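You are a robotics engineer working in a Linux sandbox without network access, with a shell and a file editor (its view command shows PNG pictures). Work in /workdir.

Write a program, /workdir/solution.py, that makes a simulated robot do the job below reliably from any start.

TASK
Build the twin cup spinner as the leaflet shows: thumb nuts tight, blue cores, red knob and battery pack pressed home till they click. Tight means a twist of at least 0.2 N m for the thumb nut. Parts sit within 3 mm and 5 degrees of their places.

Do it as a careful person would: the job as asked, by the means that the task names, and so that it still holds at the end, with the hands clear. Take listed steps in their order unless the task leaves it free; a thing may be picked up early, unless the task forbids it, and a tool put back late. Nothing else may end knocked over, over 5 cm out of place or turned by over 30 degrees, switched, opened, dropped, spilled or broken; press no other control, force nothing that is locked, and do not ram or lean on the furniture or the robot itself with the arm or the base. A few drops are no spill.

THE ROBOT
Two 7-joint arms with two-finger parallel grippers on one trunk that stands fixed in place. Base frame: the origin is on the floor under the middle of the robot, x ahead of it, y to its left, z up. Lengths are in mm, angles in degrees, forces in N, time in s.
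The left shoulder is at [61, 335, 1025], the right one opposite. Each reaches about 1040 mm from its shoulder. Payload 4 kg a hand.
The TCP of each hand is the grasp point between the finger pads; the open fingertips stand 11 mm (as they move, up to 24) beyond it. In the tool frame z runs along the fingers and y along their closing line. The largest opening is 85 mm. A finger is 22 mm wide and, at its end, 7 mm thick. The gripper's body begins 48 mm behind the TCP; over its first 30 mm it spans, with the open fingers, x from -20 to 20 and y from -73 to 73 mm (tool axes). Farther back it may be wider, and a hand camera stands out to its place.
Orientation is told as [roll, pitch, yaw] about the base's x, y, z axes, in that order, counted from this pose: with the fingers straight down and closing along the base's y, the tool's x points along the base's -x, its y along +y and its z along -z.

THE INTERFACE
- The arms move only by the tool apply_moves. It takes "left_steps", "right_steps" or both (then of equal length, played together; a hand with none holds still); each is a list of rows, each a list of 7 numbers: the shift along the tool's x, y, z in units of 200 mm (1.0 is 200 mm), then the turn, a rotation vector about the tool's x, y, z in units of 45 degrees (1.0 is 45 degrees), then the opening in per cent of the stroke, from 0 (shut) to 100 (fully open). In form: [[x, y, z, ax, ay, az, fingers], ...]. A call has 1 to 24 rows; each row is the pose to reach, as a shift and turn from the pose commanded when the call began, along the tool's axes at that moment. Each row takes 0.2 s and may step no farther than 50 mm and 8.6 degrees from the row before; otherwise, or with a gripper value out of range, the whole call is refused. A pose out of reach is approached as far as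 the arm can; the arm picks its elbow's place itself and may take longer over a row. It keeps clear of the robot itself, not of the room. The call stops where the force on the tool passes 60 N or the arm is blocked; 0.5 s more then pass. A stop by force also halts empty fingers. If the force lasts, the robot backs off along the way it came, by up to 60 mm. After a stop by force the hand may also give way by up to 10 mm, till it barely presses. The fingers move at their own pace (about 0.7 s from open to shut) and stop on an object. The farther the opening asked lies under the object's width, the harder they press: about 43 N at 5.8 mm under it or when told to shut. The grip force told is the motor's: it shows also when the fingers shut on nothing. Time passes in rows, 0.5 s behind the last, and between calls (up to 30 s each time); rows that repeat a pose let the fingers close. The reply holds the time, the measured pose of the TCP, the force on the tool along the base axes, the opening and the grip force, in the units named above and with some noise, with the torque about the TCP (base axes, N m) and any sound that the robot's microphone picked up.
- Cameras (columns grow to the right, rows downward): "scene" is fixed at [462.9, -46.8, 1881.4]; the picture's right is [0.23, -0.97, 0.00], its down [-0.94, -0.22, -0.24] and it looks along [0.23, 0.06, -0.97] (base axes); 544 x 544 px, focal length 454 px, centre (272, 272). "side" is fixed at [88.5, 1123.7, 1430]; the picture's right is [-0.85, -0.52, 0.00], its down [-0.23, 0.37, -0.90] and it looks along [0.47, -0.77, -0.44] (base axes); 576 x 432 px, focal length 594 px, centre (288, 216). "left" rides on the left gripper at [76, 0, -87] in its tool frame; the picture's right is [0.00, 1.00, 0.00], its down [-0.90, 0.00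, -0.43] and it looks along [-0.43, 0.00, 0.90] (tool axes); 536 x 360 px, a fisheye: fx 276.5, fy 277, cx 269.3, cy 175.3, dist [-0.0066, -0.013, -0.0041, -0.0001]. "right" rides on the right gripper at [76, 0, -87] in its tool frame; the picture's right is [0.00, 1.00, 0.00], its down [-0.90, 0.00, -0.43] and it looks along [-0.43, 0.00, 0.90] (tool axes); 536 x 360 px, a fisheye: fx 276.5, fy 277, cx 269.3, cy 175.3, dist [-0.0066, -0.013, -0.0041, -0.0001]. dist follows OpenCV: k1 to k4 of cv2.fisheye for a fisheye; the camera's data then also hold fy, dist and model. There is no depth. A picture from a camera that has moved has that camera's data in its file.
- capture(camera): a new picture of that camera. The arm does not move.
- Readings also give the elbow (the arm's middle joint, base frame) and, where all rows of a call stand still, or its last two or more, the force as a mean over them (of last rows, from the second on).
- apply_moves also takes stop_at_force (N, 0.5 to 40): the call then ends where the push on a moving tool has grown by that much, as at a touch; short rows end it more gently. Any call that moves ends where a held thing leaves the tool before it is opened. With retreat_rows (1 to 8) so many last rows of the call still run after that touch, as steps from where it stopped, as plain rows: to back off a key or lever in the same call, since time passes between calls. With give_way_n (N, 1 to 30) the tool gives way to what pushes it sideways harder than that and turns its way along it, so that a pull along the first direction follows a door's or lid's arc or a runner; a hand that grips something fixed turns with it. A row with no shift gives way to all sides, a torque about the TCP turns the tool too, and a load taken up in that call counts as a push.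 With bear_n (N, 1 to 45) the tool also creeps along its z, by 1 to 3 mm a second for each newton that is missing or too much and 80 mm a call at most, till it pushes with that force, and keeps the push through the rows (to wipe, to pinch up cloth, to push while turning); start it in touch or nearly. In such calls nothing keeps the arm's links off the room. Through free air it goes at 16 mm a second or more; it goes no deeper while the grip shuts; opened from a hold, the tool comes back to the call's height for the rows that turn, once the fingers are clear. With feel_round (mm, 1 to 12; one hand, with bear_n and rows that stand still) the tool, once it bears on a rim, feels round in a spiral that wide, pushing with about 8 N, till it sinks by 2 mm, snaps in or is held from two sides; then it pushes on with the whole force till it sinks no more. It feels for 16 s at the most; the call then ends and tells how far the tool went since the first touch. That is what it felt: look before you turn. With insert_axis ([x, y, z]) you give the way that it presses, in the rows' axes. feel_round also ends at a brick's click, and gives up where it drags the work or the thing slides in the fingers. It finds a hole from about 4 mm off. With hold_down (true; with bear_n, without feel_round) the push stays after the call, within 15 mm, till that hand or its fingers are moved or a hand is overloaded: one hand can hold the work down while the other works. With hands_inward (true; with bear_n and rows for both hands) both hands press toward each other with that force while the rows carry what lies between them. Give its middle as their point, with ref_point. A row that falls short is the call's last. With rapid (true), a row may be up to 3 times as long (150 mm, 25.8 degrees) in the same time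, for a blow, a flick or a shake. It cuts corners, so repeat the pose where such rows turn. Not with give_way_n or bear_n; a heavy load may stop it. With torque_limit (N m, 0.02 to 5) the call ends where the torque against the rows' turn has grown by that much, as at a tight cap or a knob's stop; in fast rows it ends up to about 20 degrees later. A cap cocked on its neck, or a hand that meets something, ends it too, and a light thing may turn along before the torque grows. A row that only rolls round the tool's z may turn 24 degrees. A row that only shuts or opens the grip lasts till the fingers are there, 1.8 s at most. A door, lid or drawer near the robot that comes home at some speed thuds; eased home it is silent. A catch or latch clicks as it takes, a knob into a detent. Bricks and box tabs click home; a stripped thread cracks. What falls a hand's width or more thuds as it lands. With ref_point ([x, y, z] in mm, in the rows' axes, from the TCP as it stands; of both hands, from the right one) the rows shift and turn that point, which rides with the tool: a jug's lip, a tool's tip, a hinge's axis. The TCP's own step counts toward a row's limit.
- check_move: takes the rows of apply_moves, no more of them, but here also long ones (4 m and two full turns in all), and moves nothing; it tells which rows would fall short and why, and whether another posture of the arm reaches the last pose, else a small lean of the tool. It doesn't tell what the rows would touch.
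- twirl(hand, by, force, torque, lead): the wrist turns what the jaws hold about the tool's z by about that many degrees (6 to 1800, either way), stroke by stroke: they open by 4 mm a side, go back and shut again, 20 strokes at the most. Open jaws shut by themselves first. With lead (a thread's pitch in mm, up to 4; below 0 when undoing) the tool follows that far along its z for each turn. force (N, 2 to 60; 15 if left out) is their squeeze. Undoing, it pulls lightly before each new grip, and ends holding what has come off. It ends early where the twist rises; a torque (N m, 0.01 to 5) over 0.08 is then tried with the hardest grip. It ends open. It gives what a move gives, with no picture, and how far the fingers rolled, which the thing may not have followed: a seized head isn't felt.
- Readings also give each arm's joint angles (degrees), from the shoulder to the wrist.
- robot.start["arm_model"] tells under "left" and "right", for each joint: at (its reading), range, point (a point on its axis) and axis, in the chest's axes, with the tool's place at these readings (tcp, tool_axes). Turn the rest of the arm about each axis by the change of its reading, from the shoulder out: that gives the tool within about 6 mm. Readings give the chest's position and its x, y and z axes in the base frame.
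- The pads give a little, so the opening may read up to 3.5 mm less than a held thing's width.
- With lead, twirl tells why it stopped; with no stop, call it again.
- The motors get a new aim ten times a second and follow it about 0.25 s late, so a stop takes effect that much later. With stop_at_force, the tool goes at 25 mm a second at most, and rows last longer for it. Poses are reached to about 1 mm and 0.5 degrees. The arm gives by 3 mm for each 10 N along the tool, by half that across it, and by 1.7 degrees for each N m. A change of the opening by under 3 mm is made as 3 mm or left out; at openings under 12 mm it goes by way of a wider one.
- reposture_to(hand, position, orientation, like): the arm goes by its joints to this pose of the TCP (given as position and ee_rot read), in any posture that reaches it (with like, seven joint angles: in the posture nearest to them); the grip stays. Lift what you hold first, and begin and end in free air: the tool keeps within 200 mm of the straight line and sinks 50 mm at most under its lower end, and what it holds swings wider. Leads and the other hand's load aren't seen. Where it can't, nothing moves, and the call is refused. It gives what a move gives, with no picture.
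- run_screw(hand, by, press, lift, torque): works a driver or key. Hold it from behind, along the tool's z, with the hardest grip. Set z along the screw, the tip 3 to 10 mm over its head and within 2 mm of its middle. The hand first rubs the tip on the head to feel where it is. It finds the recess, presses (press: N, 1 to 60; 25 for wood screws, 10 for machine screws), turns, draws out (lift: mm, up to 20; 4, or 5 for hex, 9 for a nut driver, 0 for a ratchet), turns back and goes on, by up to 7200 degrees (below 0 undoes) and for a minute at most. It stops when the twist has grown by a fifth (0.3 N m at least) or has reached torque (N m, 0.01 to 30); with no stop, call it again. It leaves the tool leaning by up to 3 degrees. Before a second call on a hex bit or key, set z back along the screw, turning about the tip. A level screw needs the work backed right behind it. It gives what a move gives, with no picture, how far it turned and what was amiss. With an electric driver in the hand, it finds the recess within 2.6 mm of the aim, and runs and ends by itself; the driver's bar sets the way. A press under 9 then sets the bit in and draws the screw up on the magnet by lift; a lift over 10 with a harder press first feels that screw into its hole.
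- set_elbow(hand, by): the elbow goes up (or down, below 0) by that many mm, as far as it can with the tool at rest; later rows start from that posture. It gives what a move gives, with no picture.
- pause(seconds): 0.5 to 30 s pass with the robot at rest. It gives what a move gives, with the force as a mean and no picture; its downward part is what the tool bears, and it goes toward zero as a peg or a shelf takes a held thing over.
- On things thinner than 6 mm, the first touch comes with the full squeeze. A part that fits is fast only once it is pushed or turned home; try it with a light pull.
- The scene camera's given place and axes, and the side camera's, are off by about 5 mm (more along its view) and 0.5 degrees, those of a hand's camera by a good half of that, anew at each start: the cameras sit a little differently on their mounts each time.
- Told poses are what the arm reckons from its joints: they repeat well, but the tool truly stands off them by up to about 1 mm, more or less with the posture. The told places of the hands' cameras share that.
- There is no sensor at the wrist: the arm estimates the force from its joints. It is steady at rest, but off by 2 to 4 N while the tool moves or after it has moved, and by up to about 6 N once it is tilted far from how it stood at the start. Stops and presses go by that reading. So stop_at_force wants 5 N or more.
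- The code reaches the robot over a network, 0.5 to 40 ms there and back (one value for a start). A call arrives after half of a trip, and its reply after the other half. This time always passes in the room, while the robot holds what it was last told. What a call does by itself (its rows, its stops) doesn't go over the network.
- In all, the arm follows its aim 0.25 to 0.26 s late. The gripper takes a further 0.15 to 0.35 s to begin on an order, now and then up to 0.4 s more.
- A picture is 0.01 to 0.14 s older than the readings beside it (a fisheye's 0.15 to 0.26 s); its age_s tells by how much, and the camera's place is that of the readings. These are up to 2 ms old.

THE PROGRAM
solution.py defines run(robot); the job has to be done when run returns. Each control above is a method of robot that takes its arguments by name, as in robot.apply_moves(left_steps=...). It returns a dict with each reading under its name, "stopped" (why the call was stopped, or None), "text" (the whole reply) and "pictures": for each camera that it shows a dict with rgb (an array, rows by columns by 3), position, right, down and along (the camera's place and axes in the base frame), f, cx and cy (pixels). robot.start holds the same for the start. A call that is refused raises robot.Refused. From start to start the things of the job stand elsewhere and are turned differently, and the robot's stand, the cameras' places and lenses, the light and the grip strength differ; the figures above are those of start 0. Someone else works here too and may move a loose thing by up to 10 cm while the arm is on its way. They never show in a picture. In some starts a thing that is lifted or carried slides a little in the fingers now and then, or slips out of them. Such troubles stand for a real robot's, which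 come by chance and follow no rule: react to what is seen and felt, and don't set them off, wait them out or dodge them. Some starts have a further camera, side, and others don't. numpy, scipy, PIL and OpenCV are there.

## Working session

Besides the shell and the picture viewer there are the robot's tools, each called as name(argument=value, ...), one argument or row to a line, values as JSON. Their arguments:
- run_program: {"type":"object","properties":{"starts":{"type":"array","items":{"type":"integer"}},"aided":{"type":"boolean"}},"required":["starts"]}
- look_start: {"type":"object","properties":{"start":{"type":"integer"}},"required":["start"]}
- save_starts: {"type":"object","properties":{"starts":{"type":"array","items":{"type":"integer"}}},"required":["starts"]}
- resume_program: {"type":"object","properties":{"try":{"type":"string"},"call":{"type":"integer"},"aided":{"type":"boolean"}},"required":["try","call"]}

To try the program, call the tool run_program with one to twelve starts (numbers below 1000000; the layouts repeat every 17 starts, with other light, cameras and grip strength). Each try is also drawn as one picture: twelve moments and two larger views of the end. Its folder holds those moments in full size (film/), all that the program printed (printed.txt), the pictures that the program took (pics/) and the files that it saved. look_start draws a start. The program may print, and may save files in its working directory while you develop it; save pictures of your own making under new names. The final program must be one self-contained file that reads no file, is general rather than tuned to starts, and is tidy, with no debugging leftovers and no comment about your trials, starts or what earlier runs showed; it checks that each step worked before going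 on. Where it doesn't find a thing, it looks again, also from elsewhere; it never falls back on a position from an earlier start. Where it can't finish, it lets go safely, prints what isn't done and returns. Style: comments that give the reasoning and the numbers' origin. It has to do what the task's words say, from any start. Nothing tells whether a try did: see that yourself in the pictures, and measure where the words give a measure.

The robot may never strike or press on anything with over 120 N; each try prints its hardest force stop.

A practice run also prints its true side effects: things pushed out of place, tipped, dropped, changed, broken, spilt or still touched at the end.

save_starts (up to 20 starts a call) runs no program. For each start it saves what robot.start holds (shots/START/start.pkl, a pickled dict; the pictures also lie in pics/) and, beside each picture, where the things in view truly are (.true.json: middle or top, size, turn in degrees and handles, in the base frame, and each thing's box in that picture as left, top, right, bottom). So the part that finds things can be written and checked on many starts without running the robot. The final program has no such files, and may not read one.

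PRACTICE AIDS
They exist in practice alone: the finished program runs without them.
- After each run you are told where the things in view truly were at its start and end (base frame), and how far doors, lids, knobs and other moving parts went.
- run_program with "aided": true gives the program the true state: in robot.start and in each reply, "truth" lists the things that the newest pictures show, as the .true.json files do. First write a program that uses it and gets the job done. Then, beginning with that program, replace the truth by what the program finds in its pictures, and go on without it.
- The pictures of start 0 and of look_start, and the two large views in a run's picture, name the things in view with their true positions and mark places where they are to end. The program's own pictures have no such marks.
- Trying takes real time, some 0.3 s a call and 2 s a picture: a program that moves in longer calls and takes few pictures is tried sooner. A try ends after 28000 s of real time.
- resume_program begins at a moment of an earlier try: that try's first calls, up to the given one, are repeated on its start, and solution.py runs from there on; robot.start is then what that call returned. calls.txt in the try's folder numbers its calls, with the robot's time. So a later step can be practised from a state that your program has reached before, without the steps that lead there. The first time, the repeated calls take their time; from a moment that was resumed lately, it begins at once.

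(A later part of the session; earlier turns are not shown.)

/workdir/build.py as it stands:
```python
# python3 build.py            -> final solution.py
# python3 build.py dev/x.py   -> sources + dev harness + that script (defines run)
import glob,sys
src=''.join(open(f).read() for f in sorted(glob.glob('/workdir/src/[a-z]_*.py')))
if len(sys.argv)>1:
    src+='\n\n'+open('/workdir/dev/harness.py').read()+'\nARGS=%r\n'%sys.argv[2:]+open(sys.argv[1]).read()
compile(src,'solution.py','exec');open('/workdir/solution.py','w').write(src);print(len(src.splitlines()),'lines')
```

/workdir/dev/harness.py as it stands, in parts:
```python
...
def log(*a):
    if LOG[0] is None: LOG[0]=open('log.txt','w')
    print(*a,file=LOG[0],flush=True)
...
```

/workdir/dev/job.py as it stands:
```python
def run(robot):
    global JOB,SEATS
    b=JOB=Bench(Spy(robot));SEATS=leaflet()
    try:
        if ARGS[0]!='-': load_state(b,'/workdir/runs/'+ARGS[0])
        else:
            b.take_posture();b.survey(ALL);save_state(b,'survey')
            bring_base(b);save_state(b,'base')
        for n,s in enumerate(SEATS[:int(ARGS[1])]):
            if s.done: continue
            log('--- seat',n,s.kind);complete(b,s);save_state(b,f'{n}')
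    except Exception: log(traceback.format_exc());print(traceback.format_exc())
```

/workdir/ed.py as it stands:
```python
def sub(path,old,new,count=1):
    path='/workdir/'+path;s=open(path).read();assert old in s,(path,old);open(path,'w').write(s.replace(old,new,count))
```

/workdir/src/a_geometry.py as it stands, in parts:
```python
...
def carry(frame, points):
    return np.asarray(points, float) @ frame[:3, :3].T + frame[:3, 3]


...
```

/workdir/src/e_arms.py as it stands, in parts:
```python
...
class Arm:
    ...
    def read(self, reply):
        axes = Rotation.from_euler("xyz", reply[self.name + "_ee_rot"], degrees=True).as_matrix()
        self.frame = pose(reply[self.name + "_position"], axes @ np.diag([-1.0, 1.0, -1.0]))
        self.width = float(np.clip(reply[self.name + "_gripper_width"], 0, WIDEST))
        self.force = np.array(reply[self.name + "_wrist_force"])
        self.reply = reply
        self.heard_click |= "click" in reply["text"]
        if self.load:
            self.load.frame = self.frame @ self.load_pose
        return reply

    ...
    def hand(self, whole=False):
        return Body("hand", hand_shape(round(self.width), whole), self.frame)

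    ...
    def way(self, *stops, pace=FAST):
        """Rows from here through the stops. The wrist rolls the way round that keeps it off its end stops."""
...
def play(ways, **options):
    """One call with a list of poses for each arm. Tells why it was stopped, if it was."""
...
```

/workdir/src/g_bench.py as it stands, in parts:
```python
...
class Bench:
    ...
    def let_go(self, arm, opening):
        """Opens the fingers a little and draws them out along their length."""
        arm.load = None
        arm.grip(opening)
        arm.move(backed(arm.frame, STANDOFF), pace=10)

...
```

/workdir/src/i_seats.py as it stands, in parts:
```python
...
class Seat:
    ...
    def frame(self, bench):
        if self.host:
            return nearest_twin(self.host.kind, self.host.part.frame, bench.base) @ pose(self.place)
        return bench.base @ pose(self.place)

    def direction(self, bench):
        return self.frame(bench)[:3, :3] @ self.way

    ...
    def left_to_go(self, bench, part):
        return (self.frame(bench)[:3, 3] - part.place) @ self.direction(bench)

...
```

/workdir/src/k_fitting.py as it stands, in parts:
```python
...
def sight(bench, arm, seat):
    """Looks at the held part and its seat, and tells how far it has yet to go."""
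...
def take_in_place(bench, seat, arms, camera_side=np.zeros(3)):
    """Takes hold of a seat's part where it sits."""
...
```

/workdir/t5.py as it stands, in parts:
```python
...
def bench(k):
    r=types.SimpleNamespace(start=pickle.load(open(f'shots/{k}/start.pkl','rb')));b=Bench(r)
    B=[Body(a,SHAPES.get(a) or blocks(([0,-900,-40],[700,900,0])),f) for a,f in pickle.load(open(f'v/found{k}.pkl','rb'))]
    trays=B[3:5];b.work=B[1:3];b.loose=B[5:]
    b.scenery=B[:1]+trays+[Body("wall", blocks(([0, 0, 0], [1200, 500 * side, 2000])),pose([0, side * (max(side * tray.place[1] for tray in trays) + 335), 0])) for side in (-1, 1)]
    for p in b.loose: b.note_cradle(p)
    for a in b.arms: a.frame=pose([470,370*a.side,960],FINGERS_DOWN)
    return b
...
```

```bash
cd /workdir && cat src/i_seats.py src/j_fetching.py src/k_fitting.py src/z_run.py
```

```text
# ---------------------------------------------------------------- where the parts go

HOVER = 16.0  # A part is first lined up this far before it engages.
TOLERANCE = 2.0  # The task allows 3 mm; the rest is left for the camera's error.


class Seat:
    """A part's place, on the base or on a host part, and the way in to it.

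    The part engages entry mm before its place, and slides freely till it is short mm from it.
    """

    def __init__(self, kind, place, entry, way=-Z, host=None, short=0.0):
        self.kind, self.place, self.entry, self.way, self.host, self.short = kind, place, entry, way, host, short
        self.clicks = kind in ("core", "battery", "knob")
        self.part, self.done, self.riders = None, False, []
        if host:
            host.riders.append(self)

    def attach(self, bench, part):
        """Counts the part to the work, although it may not be home or fast yet."""
        bench.loose = [other for other in bench.loose if other is not part]
        bench.work.append(part)
        self.part, self.done = part, False

    def detach(self, bench):
        bench.work.remove(self.part)
        self.part, self.done = None, False

    def frame(self, bench):
        if self.host:
            return nearest_twin(self.host.kind, self.host.part.frame, bench.base) @ pose(self.place)
        return bench.base @ pose(self.place)

    def direction(self, bench):
        return self.frame(bench)[:3, :3] @ self.way

    def plays(self, bench):
        """How the host can move with what rides on it: an arbor has 2 mm of end play, the motor under 1 mm."""
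        if not self.host:
            return []
        parts = [seat.part for seat in [self.host, *self.host.riders] if seat.part]
        sigma = [2, 0.4, 0.2, 0, 0.2, 0.4] if self.host.kind == "arbor" else [0.5, 0.5, 0.3, 0, 0, 1]
        return [Freedom(sigma, parts, [pose(parts[0].place, bench.base[:3, :3])] * len(parts))]

    def in_line(self, bench, part, back=0.0):
        """The part's pose when it is in line with this seat and back mm short of it."""
        return shifted(nearest_twin(self.kind, self.frame(bench), part.frame), -back * self.direction(bench))

    def tool(self, bench, arm, back=0.0):
        return self.in_line(bench, arm.load, back) @ inverse(arm.load_pose)

    def left_to_go(self, bench, part):
        return (self.frame(bench)[:3, 3] - part.place) @ self.direction(bench)

    def engages(self, bench, part):
        """Whether the part is already on its way in, where it can only go on or back."""
        left = self.left_to_go(bench, part)
        off = inverse(self.in_line(bench, part, left)) @ part.frame
        return -4 < left < self.entry - 2 and length(off[:3, 3]) < 3 and length(turn_vector(off)) < 8


def leaflet():
    """The seats in the leaflet's order; of two alike the far one comes first, while the way to it is free."""
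    sides = (1, -1)
    arbors = [Seat("arbor", (ARBOR_X, side * ARBOR_Y, ARBOR_Z), 20) for side in sides]
    motor = Seat("motor", (MOTOR_X, 0, 0), 17)
    return [
        *(Seat("pan", (PAN_X, side * ARBOR_Y, 0), 2.8) for side in sides),
        *(Seat("block", (x, 0, 0), STUD_TOP) for x in BLOCK_X),
        *arbors,
        *(Seat("bar", (x, 0, BLOCK_TOP), STUD_TOP - BLOCK_TOP) for x in BLOCK_X),
        *(Seat("nut", (x, side * STUD_Y, BAR_TOP), STUD_TOP - BAR_TOP, short=6.2) for x in BLOCK_X for side in sides),
        *(Seat("gear", (84, 0, 0), 27, -X, arbor) for arbor in arbors),
        *(Seat("core", (-71.5, 0, 0), 41.5, X, arbor, short=3) for arbor in arbors),
        Seat("battery", (*BATTERY_XY, 0), SOCKET_TOP, short=4),
        motor,
        Seat("knob", (0, 0, MOTOR_TOP), 11.4, host=motor, short=4),
        Seat("guard", (GUARD_X, 0, 0), 16),
    ]


# ---------------------------------------------------------------- getting a part into a grip that serves

def plan_fitting(bench, seat, part, others):
    way = seat.direction(bench)
    # A part that goes on sideways hides its seat unless the camera is ahead of it.
    # The right hand is needed at the far end of a core's arbor.
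    arms = [bench.left] if seat.kind == "core" else bench.arms
    return plan_carry(part, twins(seat.kind, seat.frame(bench)), arms, others, bench.ceiling(),
                      -way * (seat.entry + HOVER), 30, 2 * way * [1, 1, 0])


def free_spots(bench, part, rest, room, toward, on_plate):
    """Places where the part can stand flat with room all round, nearest to toward first; each a list of poses."""
    boards = [body for body in bench.known if body.kind in ("tray", "plate")]
    taken = [body.skin for body in bench.others(part, *boards) if body.kind not in ("table", "wall")]
    tree = cKDTree(np.vstack(taken + [bench.clutter])[:, :2])
    front = bench.scenery[0].place[0]
    grid = np.stack(np.meshgrid(spread(front + 40, 840, 12), spread(-540, 540, 12), [0]), -1).reshape(-1, 3)
    grid[:, 2] = ground(grid, boards)
    grid = grid[on_plate | (grid[:, 2] < TABLE_TOP + 12)]
    grid = grid[np.argsort(np.linalg.norm((grid - toward)[:, :2], axis=1))]
    models, fits = [], []
    for yaw in range(0, 360, 30):
        model = part.at(pose(axes=turn(Z * yaw) @ rest))
        model.frame = shifted(model.frame, -model.centre * [1, 1, 0] - lowest(model) * Z)
        outline = np.unique(np.rint(model.skin[:, :2] / 12), axis=0) * 12
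        feet = (grid[:, None] + np.pad(outline + 6 * unit(outline), [(0, 0), (0, 1)])).reshape(-1, 3)
        good = (ground(feet, boards) == feet[:, 2]) & (feet[:, 0] > front + 15)
        good[good] = tree.query(feet[good, :2], distance_upper_bound=room)[0] > room
        models.append(model)
        fits.append(good.reshape(len(grid), -1).all(1))
    fits, offered = np.array(fits).T, []
    for place, fit_at in zip(grid[fits.any(1)], fits[fits.any(1)]):
        if all(length(place - other) > 35 for other in offered):
            offered.append(place)
            yield [shifted(model.frame, place) for model, good in zip(models, fit_at) if good]


def resting_places(bench, part, rest, room, toward, on_plate):
    """Like free_spots; but a part that would roll away goes into an empty cradle."""
    if rest is UPRIGHT and ROUND.get(part.kind) == 0:
        for cradle in bench.scenery:
            if cradle.shape is CRADLES[part.kind] and all(cradle.gap(other.skin) > 3 for other in bench.loose if other is not part):
                yield twins(part.kind, cradle.frame)
    else:
        yield from itertools.islice(free_spots(bench, part, rest, room, toward, on_plate), 25)


def plan_regrip(bench, seat, part):
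    """A way to stand the part upright where a hand can take it anew for its seat, or else to turn it partway."""
    others, toward, options = bench.others(part), seat.frame(bench)[:3, 3], []
    for goals in resting_places(bench, part, UPRIGHT, 22, toward, True):
        second = plan_fitting(bench, seat, part.at(goals[0]), others)
        first = second and plan_carry(part, goals, bench.arms, others, bench.ceiling(), 20 * Z)
        if first:
            options.append((first.cost + second.cost, first))
        if len(options) == 4:
            break
    if options:
        return min(options, key=lambda option: option[0])[1]
    for rest in LOOKS[part.kind].rests[1:]:
        if angle_between(rest[2], part.frame[2, :3]) > 45 and rest[2, 2] > -0.5:
            for goals in itertools.islice(resting_places(bench, part, rest, 45, part.place, False), 4):
                first = plan_carry(part, goals, bench.arms, others, bench.ceiling(), 20 * Z)
                if first:
                    return first
    return None


def plan_clearing(bench, part, can_do):
    """A neighbour that keeps the hand from doing something with the part, and a plan to set it aside."""
    for other in sorted(bench.loose, key=lambda body: body.gap(part.skin, 90)):
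        if other is not part and other.gap(part.skin, 90) < 90 and can_do(bench.others(part, other)):
            for goals in resting_places(bench, other, UPRIGHT, 65, other.place, False):
                goals = [goal for goal in goals if other.at(goal).gap(part.skin, 90) >= 90]
                plan = goals and plan_carry(other, goals, bench.arms, bench.others(other), bench.ceiling(), 20 * Z)
                if plan:
                    return other, plan
    return None


def next_carry(bench, seat):
    """The next part to take, the plan for it, and whether that ends in the seat."""
    parts = [part for part in bench.loose if part.kind == seat.kind]
    direct = [(part, plan_fitting(bench, seat, part, bench.others(part)), True) for part in parts]
    if any(plan for _, plan, _ in direct):
        return min((option for option in direct if option[1]), key=lambda option: option[1].cost)

    def can_lift(part, others):
        return plan_carry(part, [shifted(part.frame, 5 * Z)], bench.arms, others, bench.ceiling())

    for part in parts:
        plan = can_lift(part, bench.others(part)) and plan_regrip(bench, seat, part)
        if plan:
            return part, plan, False
    for part in parts:
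        clearing = (plan_clearing(bench, part, lambda others: plan_fitting(bench, seat, part, others))
                    or plan_clearing(bench, part, lambda others: can_lift(part, others)))
        if clearing:
            return *clearing, False
    raise Trouble(f"no grip on the {seat.kind} serves" if parts else f"no {seat.kind} is to be seen")


def fetch(bench, seat):
    """Takes up a part for the seat in a grip that serves to fit it."""
    for _ in range(8):
        part, plan, final = next_carry(bench, seat)
        if bench.take(part, plan, bench.review):
            bench.lift(plan.arm)
            if final:
                return plan
            bench.set_down(plan.arm, plan.goal, plan.release_opening)
    raise Trouble(f"the {seat.kind} could not be taken")


# ---------------------------------------------------------------- fitting one part

def sight(bench, arm, seat):
    """Looks at the held part and its seat, and tells how far it has yet to go."""
    view = arm.look()
    bench.sight_work(view, seat.plays(bench))
    bench.sight_load(arm, view)
    if seat.engages(bench, arm.load):
        # One picture leaves a part's distance in doubt, but an engaged part can only be on the seat's line.
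        measure(bench, seat, arm.load, [view])
        arm.load_pose = inverse(arm.frame) @ arm.load.frame
    return seat.left_to_go(bench, arm.load)


def measure(bench, seat, part, views):
    """Fits a part that should be in line with its seat to the views, and tells how far short of it the part is."""
    part.frame = seat.in_line(bench, part, seat.left_to_go(bench, part))
    along, pairs, others = np.abs(seat.way), [(view, part) for view in views], bench.others(part)
    freedom = Freedom([*(0.5 + 4 * along), 0.5, 0.5, 0.7], [part], [pose(part.centre, bench.base[:3, :3])])
    search(pairs, freedom, [*(4 * along), 0, 0, 0], others)
    fit(pairs, [freedom], others)
    if not any(shows(view, part, others) for view in views):
        raise Trouble(f"the {seat.kind} is not seen in its place")
    return seat.left_to_go(bench, part)


def look_down(bench, arm, seat):
    """A view of the seat from over it, with the fingers out of the way."""
    arm.opening = WIDEST
    arm.move(bench.raised(arm, arm.frame), pace=25, rest=2)
    view = arm.look()
    bench.sight_work(view, seat.plays(bench))
    return view


def line_up(bench, arm, seat):
    """Brings the load to just before its seat, by what the hand's camera shows of both.

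    Each step goes the way that the part will, so that the joints' friction lags alike and drops out.
    """
    for back in (HOVER, HOVER / 2):
        arm.move(seat.tool(bench, arm, seat.entry + back), pace=BRISK, rest=1)
        sight(bench, arm, seat)
    arm.move(seat.tool(bench, arm, seat.entry + 3), pace=3)


def slide_home(bench, arm, seat):
    """Feeds the load along its way till it is home or held up; slowly where it engages and where it lands."""
    backs, end = [seat.left_to_go(bench, arm.load)], -5 if seat.host else seat.short - 5
    while backs[-1] > end:
        slow = backs[-1] > seat.entry - 3 or backs[-1] < seat.short + 6
        backs.append(backs[-1] - (1.5 if slow else 5))
    start = arm.frame if seat.engages(bench, arm.load) else seat.tool(bench, arm, backs[0])
    arm.feel([shifted(start, (backs[0] - back) * seat.direction(bench)) for back in backs[1:]], 8)
    return sight(bench, arm, seat)


def feel_for_seat(bench, arm, seat):
    """Rubs the load round on the rim that holds it up, till it drops in."""
    axis = arm.frame[:3, :3].T @ seat.direction(bench)
    play({arm: [arm.frame]}, bear_n=9, feel_round=3, insert_axis=axis.tolist())
    return sight(bench, arm, seat)


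def withdraw(bench, arm, seat):
    """Draws the load straight back from its seat."""
    back = seat.entry + HOVER + 3 - seat.left_to_go(bench, arm.load)
    arm.feel(arm.way(shifted(arm.frame, -max(back, 1) * seat.direction(bench)), pace=5), 12)


def insert(bench, arm, seat):
    """Gets the load as far into its seat as it slides; if it catches, it is drawn back and lined up anew."""
    for attempt in range(4):
        if not seat.engages(bench, arm.load):
            line_up(bench, arm, seat)
        left = slide_home(bench, arm, seat)
        if left > seat.short + 2.3 and attempt:
            feel_for_seat(bench, arm, seat)
            left = slide_home(bench, arm, seat)
        if left < seat.short + 2.3:
            return
        withdraw(bench, arm, seat)
    raise Trouble(f"the {seat.kind} is held up {left:.1f} mm short")


def take_in_place(bench, seat, arms, camera_side=np.zeros(3)):
    """Takes hold of a seat's part where it sits."""
    def locate(part, views):
        bench.sight_work(views[-1], seat.plays(bench))
        measure(bench, seat, part, views[-1:])

    for _ in range(2):
        plan = plan_carry(seat.part, [seat.part.frame], arms, bench.others(seat.part), bench.ceiling(),
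                          camera_side=camera_side)
        if plan and bench.take(seat.part, plan, locate):
            return plan
    raise Trouble(f"the fingers can't get at the {seat.kind}")


def press_home(bench, arm, seat):
    """Pushes harder by steps till the catch clicks; push fits take 30 N at the most.

    A core goes on sideways, which would push the base away. So the other hand pushes back on the gear at the
    arbor's other end, with its camera turned away, and that also keeps the gear against its collar.
    """
    pushes = {arm: seat.direction(bench)}
    if seat.kind == "core":
        hold = take_in_place(bench, seat.host.riders[0], [bench.right], 4 * pushes[arm])
        bench.right.load = None
        pushes[bench.right] = -pushes[arm]
    for force in (14, 24, 36):
        if not arm.heard_click:
            # The arm gives by up to 0.3 mm for each newton.
            steps = spread(0, 6 + 0.3 * force, 1)[1:]
            play({hand: [shifted(hand.frame, step * way) for step in steps] for hand, way in pushes.items()},
                 stop_at_force=force)
            log('press', arm.force, seat.left_to_go(bench, arm.load), arm.heard_click)
    log('after press', arm.force, sight(bench, arm, seat))
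    if seat.kind == "core":
        bench.let_go(bench.right, hold.release_opening)
        bench.rise(bench.right)
    if not arm.heard_click:
        raise Trouble(f"the {seat.kind} did not click")


def fit_part(bench, seat):
    """Fits a part from the table, or finishes with one that was left partway in."""
    if seat.part:
        plan = take_in_place(bench, seat, [bench.left] if seat.kind == "core" else bench.arms)
        bench.loose.append(seat.part)
        seat.detach(bench)
    else:
        plan = fetch(bench, seat)
        bench.travel(plan.arm, shifted(plan.goal, -(seat.entry + HOVER) * seat.direction(bench)) @ plan.grip)
    arm, part = plan.arm, plan.arm.load
    arm.heard_click = False
    insert(bench, arm, seat)
    if seat.clicks:
        press_home(bench, arm, seat)
    seat.attach(bench, part)
    bench.let_go(arm, plan.release_opening)
    left = measure(bench, seat, part, [look_down(bench, arm, seat)])
    if left > TOLERANCE + (seat.short if seat.kind == "nut" else 0):
        raise Trouble(f"the {seat.kind} stands {left:.1f} mm short of its place")
    seat.done = seat.kind != "nut"


# ---------------------------------------------------------------- the thumb nuts

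PITCH = 1.0  # A nut is seen to sink by this for each turn.
STROKE = 280.0  # The wrist rolls 175 degrees to each side; its last 35 are left unused.
TWIST = 0.35  # N m; 0.2 are asked for, and the wrist's reading is good to about 0.1.


def spin_down(arm, width, strokes):
    """Runs a nut down its stud in long, quick strokes. The grip is light, so the pads slip once the nut is seated."""
    rolls = [pose(yaw=angle) for angle in spread(0, STROKE, 23.5)]
    for _ in range(strokes):
        # The hand first sinks by a little more than the nut will, which keeps the nut on the start of its thread.
        arm.opening = width - 3
        drive({arm: [arm.frame] + [arm.frame @ pose(1.5 * Z) @ roll for roll in rolls]})
        arm.opening = width + 9
        rise = pose((PITCH * STROKE / 360 - 1.5) * Z)
        drive({arm: [arm.frame] + [arm.frame @ rise @ inverse(roll) for roll in rolls]})


def tighten(bench, seat):
    """Turns the nut down till the wrist feels the twist, and looks whether it then sits on the bar."""
    nut = seat.part
    (centre, _, width, past, _), = PINCHES["nut"]

    def upright(arm, roll=0.0):
        place = carry(nut.frame, centre) + Z * (tip_reach(width) - past)
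        return pose(place, tool_axes(bearing(place - arm.shoulder) + roll))

    arm = min(bench.arms, key=lambda arm: arm.effort(upright(arm), 5))
    for _ in range(3):
        arm.opening = width + 14
        bench.travel(arm, backed(upright(arm, STROKE / 2), STANDOFF))
        arm.move(backed(upright(arm, STROKE / 2), STANDOFF / 2), pace=BRISK, rest=1)
        view = arm.look()
        bench.sight_work(view)
        left = measure(bench, seat, nut, [view])
        bench.close_in(arm, upright(arm, STROKE / 2))
        strokes = max(int(left / PITCH * 360 / STROKE), 0)
        spin_down(arm, width, strokes)
        nut.frame = shifted(nut.frame, -Z * PITCH * strokes * STROKE / 360)
        stopped = arm.read(bench.robot.twirl(hand=arm.name, by=600, lead=PITCH, torque=TWIST))["stopped"]
        bench.let_go(arm, width + 14)
        nut.frame = seat.frame(bench)
        if measure(bench, seat, nut, [look_down(bench, arm, seat)]) < 1.6 and "torque asked" in (stopped or ""):
            seat.done = True
            return
    raise Trouble("a nut won't come tight")


# ---------------------------------------------------------------- the whole job

def complete(bench, seat):
    if not seat.part:
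        fit_part(bench, seat)
    if not seat.done:
        tighten(bench, seat)
```

```bash
cd /workdir && tail -n 45 runs/025_start0/log.txt | cut -c1-330; ls runs
```

```text
work [600.61  29.96 756.11] y-91.0 t0.1 moved [-0.25  0.07 -0.74] [0.04 0.17 0.01] 0.78/1412 0.7s
measure gear left 1.78 [0.   0.03 0.01] [-0.    0.02  0.05] 0.72/204
  #492 t1073 3 r  643.2 -51.3 854.4 | 0.0 -10.2 89.0 F -0.8 -1.6 0.3 w 76.8 
  view 19 right
work [599.74  30.28 755.9 ] y-91.2 t0.1 moved [-0.31 -0.88 -0.21] [-0.01 -0.01 -0.18] 0.76/1119 0.4s
measure gear left 1.78 [0.   0.04 0.04] [-0.    0.02  0.13] 0.70/206
  #494 t1076 6 r {'stop_at_force': 10} 643.8 -45.1 820.5 | -0.1 -10.2 89.0 F -0.4 -1.5 0.2 w 76.8 
  #495 t1077 1 r  643.8 -45.1 820.3 | -0.1 -10.2 89.0 F -0.7 -1.6 0.1 w 61.6 
  #496 t1080 11 l {'stop_at_force': 14} 648.4 152.2 821.6 | -0.2 -0.3 89.0 F 0.1 13.1 -0.2 w 55.9 
  #496 t1080 11 r {'stop_at_force': 14} 644.7 -44.9 820.2 | 0.0 -9.6 88.5 F -4.0 -14.3 2.6 w 61.6 
press [ 0.1 13.1 -0.2] 1.268733471402975 False
  #497 t1083 14 l {'stop_at_force': 24} 648.6 151.3 822.2 | -0.1 -0.9 89.1 F -1.2 26.6 2.9 w 55.9 
  #497 t1083 14 r {'stop_at_force': 24} 645.3 -44.1 820.1 | 0.2 -8.7 88.3 F -9.9 -29.4 6.2 w 61.6 
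     >> ['heard: snap']
press [-1.2 26.6  2.9] 0.5110469680695295 False
  #498 t1088 17 l {'stop_at_force': 36} 648.9 150.5 821.9 | 0.1 -2.9 89.0 F -2.0 2.0 -1.2 w 55.9 stopped in row 17 (left hand): the arm was blocked; the commanded pose is now the measured one
  #498 t1088 17 r {'stop_at_force': 36} 645.5 -40.4 818.9 | 0.4 -6.6 88.8 F -3.7 -3.1 0.8 w 61.6 stopped in row 17 (left hand): the arm was blocked; the commanded pose is now the measured one
     >> ['stops so far: 1']
press [-2.   2.  -1.2] 0.198170584745974 False
  view 20 left
work [600.72  29.6  756.26] y-90.8 t0.1 moved [0.66 1.   0.36] [ 0.02 -0.23  0.39] 0.61/576 0.4s
load core moved (tool axes) [-0.18  0.04 -1.17] [0.02 2.38 0.26] 0.78/153 0.1s
measure core left 2.79 [ 0.   -0.07  0.05] [-0.   -0.07 -0.05] 0.30/140
sight core left 2.79 [ 0.   -0.07  0.05] [-0.   -0.07 -0.05] host [ 0.38 -0.5  -0.01] [-0.   -0.13  0.25]
after press [-2.   2.  -1.2] 2.792217483623471
  #500 t1090 1 r  646.3 -40.0 817.9 | 0.4 -6.6 88.8 F -0.5 -1.3 -2.2 w 70.3 
     >> ['stops so far: 1']
  #501 t1091 4 r  645.8 -44.1 853.8 | 0.3 -6.6 88.8 F 0.5 -1.4 0.2 w 70.3 
     >> ['stops so far: 1']
  #502 t1092 2 r  646.2 -44.3 884.7 | 0.3 -6.6 88.8 F -2.1 -1.0 -0.2 w 70.3 
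     >> ['stops so far: 1']
Traceback (most recent call last):
  File "solution.py", line 2174, in run
    log('--- seat',n,s.kind);complete(b,s);save_state(b,f'{n}')
                             ~~~~~~~~^^^^^
  File "solution.py", line 2074, in complete
    fit_part(bench, seat)
    ~~~~~~~~^^^^^^^^^^^^^
  File "solution.py", line 2012, in fit_part
    press_home(bench, arm, seat)
    ~~~~~~~~~~^^^^^^^^^^^^^^^^^^
  File "solution.py", line 1996, in press_home
    raise Trouble(f"the {seat.kind} did not click")
<run_path>.Trouble: the core did not click

002_start2
003_start0
004_start0
005_start0
006_start0
007_start0
007_start1
007_start2
007_start3
007_start4
007_start5
007_start6
007_start7
007_start8
008_start0
009_start1
009_start10
009_start11
009_start12
009_start2
009_start3
009_start4
009_start5
009_start6
009_start7
009_start8
009_start9
010_start13
010_start14
010_start15
010_start16
011_start0
012_start0
013_start0
014_start0
015_start0
016_start0
017_start0
018_start0
019_start0
020_start0
021_start0
022_start0
023_start0
024_start0
025_start0
```

```bash
cd /workdir && grep -n "seat 14" runs/025_start0/log.txt; sed -n '/--- seat 14/,/#494/p' runs/025_start0/log.txt | cut -c1-230
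```

```text
77:--- seat 14 core
--- seat 14 core
plan core left cost -1.0 w 55.9 open 70/64 at [-28.  -0.  -7.] | lean 0 roll -92 far 667 | lean 0 roll -91 far 624 0.2s
plan core left cost -0.8 w 55.9 open 70/64 at [-28.  -0.  -7.] | lean 0 roll -92 far 678 | lean 0 roll -91 far 624 0.1s
  #473 t1044 13 r  468.8 -370.6 958.8 | -0.5 0.2 -179.9 F -0.8 -0.4 -1.7 w 84.7 
  #474 t1047 13 l  721.2 315.8 877.7 | 0.1 -0.1 88.3 F 0.3 1.4 -1.1 w 85.1 
  view 13 left
review core [720.39 286.95 791.28] y-91.6 t0.0 moved [ 0.08 -0.31 -0.25] [-0.   -0.    0.04] 0.81/204 0.3s
  #476 t1048 4 l  721.6 314.7 839.7 | 0.0 -0.1 88.3 F -0.3 2.4 0.4 w 70.3 
  view 14 left
review core [720.01 286.85 791.07] y-91.8 t0.0 moved [ 0.12 -0.38 -0.21] [-0.   -0.   -0.18] 0.71/204 0.0s
  #478 t1050 6 l {'stop_at_force': 10} 720.9 314.5 803.9 | 0.1 -0.1 88.3 F 1.4 1.9 -0.3 w 70.3 
  #479 t1052 1 l  720.8 314.8 804.3 | 0.0 0.3 88.3 F 0.8 2.0 -1.3 w 55.9 
  #480 t1054 4 l  720.6 314.5 818.9 | 0.0 0.3 88.3 F -0.5 2.2 -1.8 w 55.9 
  #481 t1055 4 l  720.6 314.4 908.5 | 0.0 0.3 88.2 F -0.1 0.7 -0.2 w 55.9 
  #482 t1056 4 l  650.5 210.8 907.7 | -0.1 0.0 88.5 F 1.0 0.2 -0.1 w 55.9 
  #483 t1058 8 l  650.7 211.1 820.4 | -0.2 0.4 89.0 F -1.9 1.4 -1.8 w 55.9 
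  view 15 left
work [600.05  29.29 756.71] y-91.4 t0.1 moved [ 1.22 -1.62  1.15] [-0.04  0.15 -0.29] 0.77/351 0.3s
load core moved (tool axes) [-0.4   0.06 -0.11] [-0.   -0.07  0.08] 0.74/170 0.1s
sight core left 60.09 [ 0.    1.88 -1.15] [ 0.   -0.31  0.28] host [-0.95 -0.45 -0.09] [-0.   -0.05 -0.02]
  #485 t1060 2 l  648.8 200.6 821.9 | -0.1 -0.1 88.6 F 0.1 1.3 -0.8 w 55.9 
  view 16 left
work [600.04  29.31 757.38] y-91.2 t0.1 moved [-0.02 -0.02  0.66] [0.01 0.02 0.14] 0.79/363 0.3s
load core moved (tool axes) [-0.05  0.35 -0.14] [-0.03  0.04  0.09] 0.73/152 0.1s
sight core left 49.83 [-0.    0.04 -0.59] [-0.    0.09 -0.32] host [-0.71 -0.52 -0.08] [-0.    0.01 -0.03]
  #487 t1062 2 l  648.6 195.3 823.8 | -0.1 -0.1 89.1 F 0.9 1.7 -1.3 w 55.9 
  #488 t1067 20 l {'stop_at_force': 8} 647.6 152.4 821.1 | -0.1 -0.2 89.1 F 0.8 2.8 1.3 w 55.9 stopped in row 20 (left hand): FORCE; 
  view 17 left
work [600.54  29.71 756.86] y-91.0 t0.1 moved [-0.41  0.49 -0.52] [ 0.02 -0.1   0.19] 0.66/621 0.4s
load core moved (tool axes) [ 0.28 -0.24  0.09] [ 0.02 -0.   -0.13] 0.77/153 0.1s
measure core left 0.63 [ 0.   -0.01 -0.75] [0.   0.25 0.23] 0.77/153
sight core left 0.63 [ 0.   -0.01 -0.75] [0.   0.25 0.23] host [-0.72 -0.44 -0.02] [ 0.    0.06 -0.11]
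plan gear right cost -1.8 w 62.5 open 76/70 at [ 7.46 -0.   -5.91] | lean 10 roll -91 far 636 | lean 10 roll -91 far 636 0.2s
  #490 t1071 13 r  643.7 -48.6 880.2 | -0.1 -9.6 89.4 F -1.8 -1.6 -0.2 w 84.7 
  view 18 right
work [600.61  29.96 756.11] y-91.0 t0.1 moved [-0.25  0.07 -0.74] [0.04 0.17 0.01] 0.78/1412 0.7s
measure gear left 1.78 [0.   0.03 0.01] [-0.    0.02  0.05] 0.72/204
  #492 t1073 3 r  643.2 -51.3 854.4 | 0.0 -10.2 89.0 F -0.8 -1.6 0.3 w 76.8 
  view 19 right
work [599.74  30.28 755.9 ] y-91.2 t0.1 moved [-0.31 -0.88 -0.21] [-0.01 -0.01 -0.18] 0.76/1119 0.4s
measure gear left 1.78 [0.   0.04 0.04] [-0.    0.02  0.13] 0.70/206
  #494 t1076 6 r {'stop_at_force': 10} 643.8 -45.1 820.5 | -0.1 -10.2 89.0 F -0.4 -1.5 0.2 w 76.8 
```

```bash
cd /workdir && cat > /tmp/e1.py <<'EOF'
from ed import sub
sub('src/e_arms.py','''        self.heard_click |= "click" in reply["text"]
''','''        self.heard_click |= any(sound in str(reply.get("heard")) for sound in ("snap", "click"))
''')
s=open('src/k_fitting.py').read()
a=s.index('    pushes = {arm: seat.direction(bench)}');b=s.index('    if seat.kind == "core":\n        bench.let_go(bench.right')
s=s[:a]+'''    hands, how = [arm], dict(insert_axis=(arm.frame[:3, :3].T @ seat.direction(bench)).tolist())
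    if seat.kind == "core":
        hold = take_in_place(bench, seat.host.riders[0], [bench.right], 4 * seat.direction(bench))
        bench.right.load = None
        middle = carry(inverse(bench.right.frame), (bench.left.place + bench.right.place) / 2)
        hands, how = bench.arms, dict(hands_inward=True, ref_point=middle.tolist())
    for force in (22, 33, 42):
        if not arm.heard_click:
            play({hand: [hand.frame] * 8 for hand in hands}, bear_n=force, **how)
            log('press', arm.force, seat.left_to_go(bench, arm.load), arm.heard_click)
    log('after press', arm.force, sight(bench, arm, seat))
'''+s[b:]
open('src/k_fitting.py','w').write(s)
EOF
PYTHONPATH=. python3 /tmp/e1.py && python3 build.py dev/job.py 022_start0/state_11.pkl 30
```

```text
2173 lines
```

resume_program(
  try="022_start0",
  call=431,
)

```text
start 0: the program ran to its end; ended at 1099 s after 81 calls; force stops 0; side effects: tt core1 is still touched; tt nut0 is still touched; picture: runs/026_start0/film.png
truly, at the start (base frame, mm): spinner base middle [718.0, 40.0, 790.0], turned -89.0 degrees; pink drip pan middle [645.0, 444.0, 757.0], turned -92.0 degrees; bearing block middle [752.0, -177.0, 778.0], turned -90.0 degrees; clamp bar middle [752.0, -277.0, 762.0], turned -90.0 degrees; white arbor middle [798.0, 374.0, 771.0], turned -111.0 degrees; yellow gear middle [617.0, -184.0, 796.0], turned 92.0 degrees; pink drip pan middle [641.0, 314.0, 757.0], turned -92.0 degrees; bearing block middle [752.0, -227.0, 778.0], turned -90.0 degrees; clamp bar middle [752.0, -324.0, 762.0], turned -90.0 degrees; white arbor middle [853.0, 372.0, 771.0], turned -111.0 degrees; yellow gear middle [617.0, -249.0, 796.0], turned 92.0 degrees; spinner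 motor middle [617.0, -361.0, 791.0], turned -90.0 degrees; gear guard middle [754.0, -382.0, 801.0], turned -90.0 degrees; blue cup core middle [725.0, 437.0, 792.0], turned 114.0 degrees; blue cup core middle [721.0, 317.0, 792.0], turned 112.0 degrees; thumb nut middle [581.0, 471.0, 755.0], turned -92.0 degrees
truly, at the end (base frame, mm): spinner base middle [599.0, 22.0, 790.0], turned -93.0 degrees; pink drip pan middle [559.0, 128.0, 765.0], turned -93.0 degrees; bearing block middle [600.0, 56.0, 786.0], turned -93.0 degrees; clamp bar middle [600.0, 57.0, 820.0], turned -93.0 degrees; white arbor middle [555.0, 48.0, 808.0], turned -3.0 degrees; yellow gear middle [640.0, -56.0, 808.0], turned -9.0 degrees; pink drip pan middle [649.0, 123.0, 765.0], turned -92.0 degrees; bearing block middle [596.0, -24.0, 786.0], turned -93.0 degrees; clamp bar middle [597.0, -22.0, 820.0], turned -93.0 degrees; white arbor middle [645.0, 42.0, 808.0], turned 0.0 degrees; yellow gear middle [550.0, -49.0, 807.0], turned 177.0 degrees; spinner motor middle [617.0, -361.0, 791.0], turned -90.0 degrees; gear guard middle [781.0, -467.0, 793.0], turned -90.0 degrees; blue cup core middle [725.0, 437.0, 792.0], turned 178.0 degrees; blue cup core middle [649.0, 144.0, 807.0], turned 86.0 degrees; thumb nut middle [672.0, -26.0, 831.0], turned -155.0 degrees
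Traceback (most recent call last):
  File "solution.py", line 2172, in run
    log('--- seat',n,s.kind);complete(b,s);save_state(b,f'{n}')
                             ~~~~~~~~^^^^^
  File "solution.py", line 2072, in complete
    fit_part(bench, seat)
    ~~~~~~~~^^^^^^^^^^^^^
  File "solution.py", line 2010, in fit_part
    press_home(bench, arm, seat)
    ~~~~~~~~~~^^^^^^^^^^^^^^^^^^
  File "solution.py", line 1991, in press_home
    bench.let_go(bench.right, hold.release_opening)
    ~~~~~~~~~~~~^^^^^^^^^^^^^^^^^^^^^^^^^^^^^^^^^^^
  File "solution.py", line 1551, in let_go
    arm.move(backed(arm.frame, STANDOFF), pace=10)
    ~~~~~~~~^^^^^^^^^^^^^^^^^^^^^^^^^^^^^^^^^^^^^^
  File "solution.py", line 1167, in move
    drive({self: poses + poses[-1:] * rest})
    ~~~~~^^^^^^^^^^^^^^^^^^^^^^^^^^^^^^^^^^^
  File "solution.py", line 1201, in drive
    raise Trouble(f"the {arm.name} arm fell short of a pose")
<run_path>.Trouble: the right arm fell short of a pose
```

```bash
cd /workdir && sed -n '/#488/,$p' runs/026_start0/log.txt | cut -c1-330 | head -50
```

```text
  #488 t1062 4 l  720.8 314.8 839.1 | 0.1 -0.1 87.9 F -0.3 1.0 -1.1 w 70.3 
  view 19 left
review core [720.09 286.58 791.15] y-91.8 t0.0 moved [ 0.02 -0.03 -0.16] [-0.   -0.   -0.01] 0.73/202 0.0s
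  #490 t1064 6 l {'stop_at_force': 10} 721.1 313.6 805.0 | -0.1 0.4 88.4 F -0.6 0.3 -0.7 w 70.3 
  #491 t1066 1 l  721.1 313.7 805.4 | -0.2 0.4 88.4 F -0.6 0.6 1.8 w 55.9 
  #492 t1068 4 l  720.8 313.8 818.5 | -0.1 0.4 88.4 F 0.6 0.9 -1.6 w 55.9 
  #493 t1070 4 l  720.7 313.7 910.1 | -0.2 0.4 88.3 F -0.8 1.6 -2.0 w 55.9 
  #494 t1071 4 l  651.5 209.6 908.5 | 0.0 -0.1 88.9 F 1.4 1.2 -1.2 w 55.9 
  #495 t1073 8 l  650.8 209.7 821.9 | 0.0 -0.1 88.9 F -0.9 0.7 -1.7 w 55.9 
  view 20 left
work [599.73  29.01 756.68] y-91.3 t0.0 moved [ 1.46 -2.19  0.78] [ 0.02  0.13 -0.18] 0.75/350 0.4s
load core moved (tool axes) [-0.4   0.46  0.16] [-0.05 -0.15  0.18] 0.75/162 0.1s
sight core left 59.99 [ 0.    1.23 -1.3 ] [0.   0.16 0.08] host [-0.83  0.17  0.05] [-0.    0.09 -0.03]
  #497 t1075 2 l  648.9 199.4 822.4 | 0.0 -0.1 88.9 F 0.2 -0.7 -0.6 w 55.9 
  view 21 left
work [600.82  29.1  756.1 ] y-91.1 t0.0 moved [-0.11  1.09 -0.58] [-0.01 -0.03  0.25] 0.76/373 0.4s
load core moved (tool axes) [-0.03 -0.51  0.06] [ 0.06  0.01 -0.08] 0.74/162 0.2s
sight core left 49.41 [-0.   -0.23 -0.31] [-0.    0.13 -0.11] host [-0.76  0.07  0.05] [-0.    0.12  0.01]
  #499 t1076 2 l  649.7 194.5 823.4 | -0.2 0.4 88.9 F -0.7 0.9 0.4 w 55.9 
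  #500 t1081 19 l {'stop_at_force': 8} 648.1 151.2 821.7 | 0.0 -0.4 89.1 F 0.4 8.6 0.0 w 55.9 
  view 22 left
work [600.42  29.89 756.14] y-91.0 t0.0 moved [-0.78 -0.42  0.04] [ 0.05 -0.03  0.04] 0.66/625 0.3s
load core moved (tool axes) [ 0.1   0.22 -0.24] [-0.03  0.05 -0.01] 0.78/154 0.1s
measure core left 0.27 [ 0.   -0.1  -0.75] [0.   0.37 0.22] 0.78/154
sight core left 0.27 [ 0.   -0.1  -0.75] [0.   0.37 0.22] host [-0.75  0.23  0.13] [ 0.    0.2  -0.14]
plan gear right cost -1.4 w 62.5 open 76/70 at [ 7.46 -0.   -5.91] | lean 10 roll -91 far 637 | lean 10 roll -91 far 637 0.3s
  #502 t1085 13 r  643.5 -47.6 879.5 | -0.1 -9.7 89.4 F -1.3 -1.1 -0.3 w 84.7 
  view 23 right
work [600.3   29.63 755.98] y-91.1 t0.1 moved [ 0.26 -0.12 -0.15] [-0.02  0.14 -0.07] 0.77/1404 0.6s
measure gear left 0.61 [0.   0.17 0.13] [-0.   0.   0.2] 0.73/194
  #504 t1087 3 r  644.3 -51.5 855.0 | 0.0 -10.2 88.9 F -1.0 -1.6 -0.2 w 76.8 
  view 24 right
work [600.34  30.22 756.46] y-91.1 t0.1 moved [-0.59  0.03  0.47] [ 0.04 -0.03 -0.04] 0.77/1116 0.6s
measure gear left 0.67 [0.   0.21 0.16] [-0.   -0.06  0.03] 0.70/195
  #506 t1090 6 r {'stop_at_force': 10} 644.0 -45.0 820.3 | 0.0 -10.2 88.9 F -1.0 -1.6 -1.2 w 76.8 
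  #507 t1092 1 r  644.3 -45.0 820.6 | -0.1 -10.1 88.9 F -0.9 -2.0 -1.0 w 61.9 
  #508 t1094 8 l {'bear_n': 22, 'hands_inward': True, 'ref_point': [-96.69432506729068, 0.012705561618645334, 16.66522842177153]} 649.0 150.4 821.6 | 0.2 -0.9 89.5 F -3.0 24.7 3.7 w 55.9 
  #508 t1094 8 r {'bear_n': 22, 'hands_inward': True, 'ref_point': [-96.69432506729068, 0.012705561618645334, 16.66522842177153]} 645.0 -44.4 820.8 | 0.3 -9.2 88.3 F -6.8 -18.7 3.8 w 61.9 
press [-3.  24.7  3.7] 1.8529830890256804 False
  #509 t1096 8 l {'bear_n': 33, 'hands_inward': True, 'ref_point': [-96.69432506729068, 0.012705561618645334, 16.66522842177153]} 649.1 149.2 821.8 | 0.4 -1.8 89.6 F -5.4 35.1 5.4 w 55.9 
  #509 t1096 8 r {'bear_n': 33, 'hands_inward': True, 'ref_point': [-96.69432506729068, 0.012705561618645334, 16.66522842177153]} 645.1 -44.0 820.8 | 0.5 -8.4 88.2 F -10.9 -29.7 6.5 w 61.9 
     >> ['heard: snap']
press [-5.4 35.1  5.4] 0.8850580946277903 True
  view 25 left
work [600.83  29.93 756.27] y-91.0 t0.1 moved [ 0.28  0.49 -0.19] [-0.04 -0.18  0.15] 0.66/587 0.5s
load core moved (tool axes) [-0.56  0.32 -0.48] [-0.02  1.44  0.23] 0.80/148 0.2s
measure core left 1.38 [ 0.    0.11 -0.75] [0.   0.38 0.33] 0.80/148
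sight core left 1.38 [ 0.    0.11 -0.75] [0.   0.38 0.33] host [1.63 0.48 0.32] [-0.    0.12 -0.1 ]
after press [-5.4 35.1  5.4] 1.3759062537945508
  #511 t1098 1 r  648.2 -37.5 818.4 | 0.1 -8.7 88.6 F -1.3 -19.6 0.1 w 71.1 
```

View /workdir/runs/026_start0/film.png

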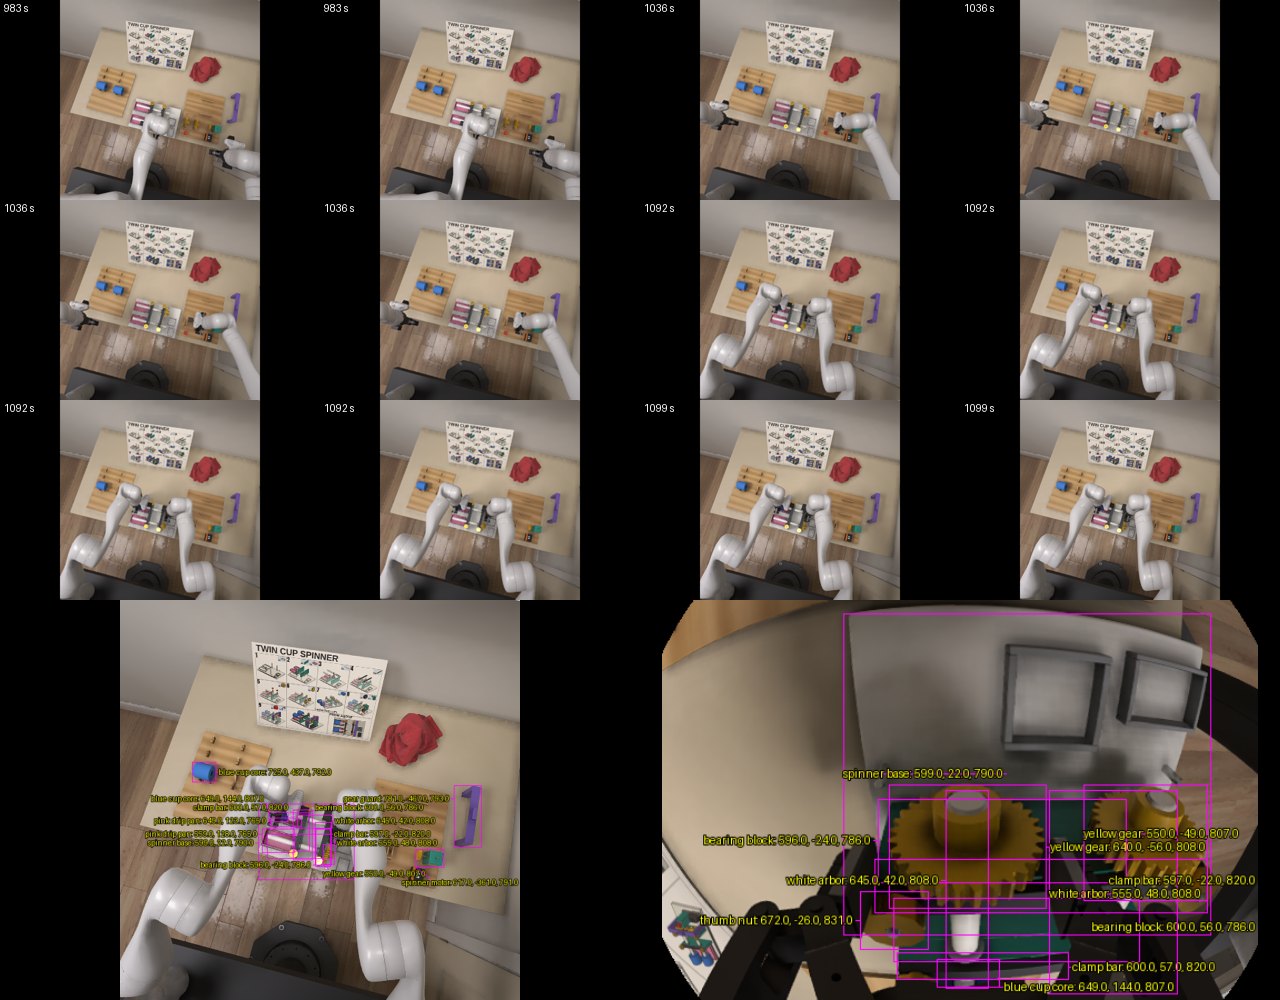

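```bash
cd /workdir && cat > /tmp/e1.py <<'EOF'
from ed import sub
sub('src/k_fitting.py','''    log('after press', arm.force, sight(bench, arm, seat))
''','''    play({hand: [hand.frame] * 8 for hand in hands}, bear_n=2, **how)
    log('after press', arm.force, sight(bench, arm, seat))
''')
sub('src/k_fitting.py','''    backs, end = [seat.left_to_go(bench, arm.load)], -5 if seat.host else seat.short - 5
''','''    # The rows reach far enough past the seat for the touch to end them; sideways the arm gives 1 mm a newton.
    backs, end = [seat.left_to_go(bench, arm.load)], seat.short - (5 if seat.way[2] else 16)
''')
EOF
PYTHONPATH=. python3 /tmp/e1.py && python3 build.py dev/job.py 022_start0/state_11.pkl 30; sed -n '/--- seat 12/,/--- seat 14/p' runs/026_start0/log.txt | grep -E "stop_at|measure|sight|seat|TROU" | cut -c1-200
```

```text
2175 lines
--- seat 12 gear
  #437 t994 6 r {'stop_at_force': 10} 618.8 -181.7 807.6 | -0.4 10.3 -90.0 F -1.0 -0.8 0.9 w 76.4 
sight gear left 45.04 [-0.   -0.47 -1.2 ] [-0.    0.29  0.3 ] host [ 0.07 -0.2  -0.06] [ 0.    0.06 -0.21]
sight gear left 34.80 [-0.    0.19  0.63] [-0.   -0.36 -0.05] host [-0.4  -0.27 -0.08] [ 0.    0.08 -0.31]
  #447 t1007 14 r {'stop_at_force': 8} 644.2 -68.0 821.2 | 0.3 9.9 -91.4 F -1.5 -2.2 -0.5 w 61.9 stopped in row 6 (right hand): FORCE; 
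sight gear left 27.87 [0.   0.09 0.74] [ 0.   -0.19 -0.51] host [-1.22 -0.12 -0.02] [-0.   -0.02 -0.04]
  #449 t1009 4 r {'stop_at_force': 12} 643.7 -85.7 821.2 | 0.2 10.4 -90.9 F -1.2 -0.6 -0.8 w 61.9 
sight gear left 43.95 [ 0.   -0.35 -1.01] [-0.   -0.02 -0.17] host [-1.65 -0.15 -0.01] [-0.   -0.06 -0.01]
sight gear left 34.77 [-0.    0.88  0.36] [ 0.   -0.08 -0.29] host [-1.05 -0.16 -0.03] [ 0.   -0.02 -0.08]
  #455 t1015 14 r {'stop_at_force': 8} 643.8 -67.9 821.6 | 0.1 9.7 -90.3 F -0.4 -3.1 0.5 w 61.9 stopped in row 6 (right hand): FORCE; 
sight gear left 27.93 [ 0.   -0.35  0.61] [-0.   -0.32  0.24] host [-1.13 -0.04 -0.02] [ 0.   -0.02  0.07]
  #457 t1020 1 r {'bear_n': 9, 'feel_round': 3, 'insert_axis': [0.985477603473497, 0.012780993692447748, 0.16932377048827293]} 644.9 -42.2 819.4 | -0.1 9.6 -90.8 F -0.5 -2.3 0.1 w 61.9 stopped in row 
measure gear left 1.06 [-0.    0.08  0.01] [ 0.   -0.   -0.08] 0.46/74
sight gear left 1.06 [-0.    0.08  0.01] [ 0.   -0.   -0.08] host [-0.85  0.11  0.05] [-0.   -0.07  0.19]
  #459 t1022 5 r {'stop_at_force': 8} 645.4 -42.1 818.8 | -0.1 9.3 -91.0 F -0.7 -2.7 0.5 w 61.9 stopped in row 5 (right hand): FORCE; 
measure gear left 0.65 [-0.    0.7  -0.14] [ 0.   -0.04 -0.29] 0.45/74
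sight gear left 0.65 [-0.    0.7  -0.14] [ 0.   -0.04 -0.29] host [-0.93  0.13  0.05] [-0.   -0.03  0.14]
measure gear left 0.49 [-0.    0.18 -0.07] [-0.   -0.15  0.27] 0.73/113
--- seat 13 gear
  #469 t1034 6 r {'stop_at_force': 10} 618.4 -245.7 807.1 | -0.2 9.8 -90.0 F -0.9 -0.9 -0.3 w 76.8 
sight gear left 42.39 [ 0.    0.92 -0.51] [-0.   -0.89  0.41] host [ 0.45 -0.22 -0.06] [-0.    0.1  -0.31]
sight gear left 35.74 [ 0.    0.49 -0.07] [0.   0.24 0.07] host [ 0.68 -0.26 -0.08] [ 0.    0.11 -0.3 ]
  #479 t1048 14 r {'stop_at_force': 8} 555.2 -39.6 819.4 | -0.4 10.0 -91.9 F -2.0 -7.5 0.2 w 62.3 
measure gear left 1.40 [-0.    0.34  0.04] [ 0.    0.02 -0.31] 0.50/67
sight gear left 1.40 [-0.    0.34  0.04] [ 0.    0.02 -0.31] host [-0.69 -0.18 -0.08] [ 0.    0.1  -0.21]
measure gear left 1.39 [-0.    0.21 -0.05] [-0.   -0.02 -0.04] 0.75/113
--- seat 14 core
```

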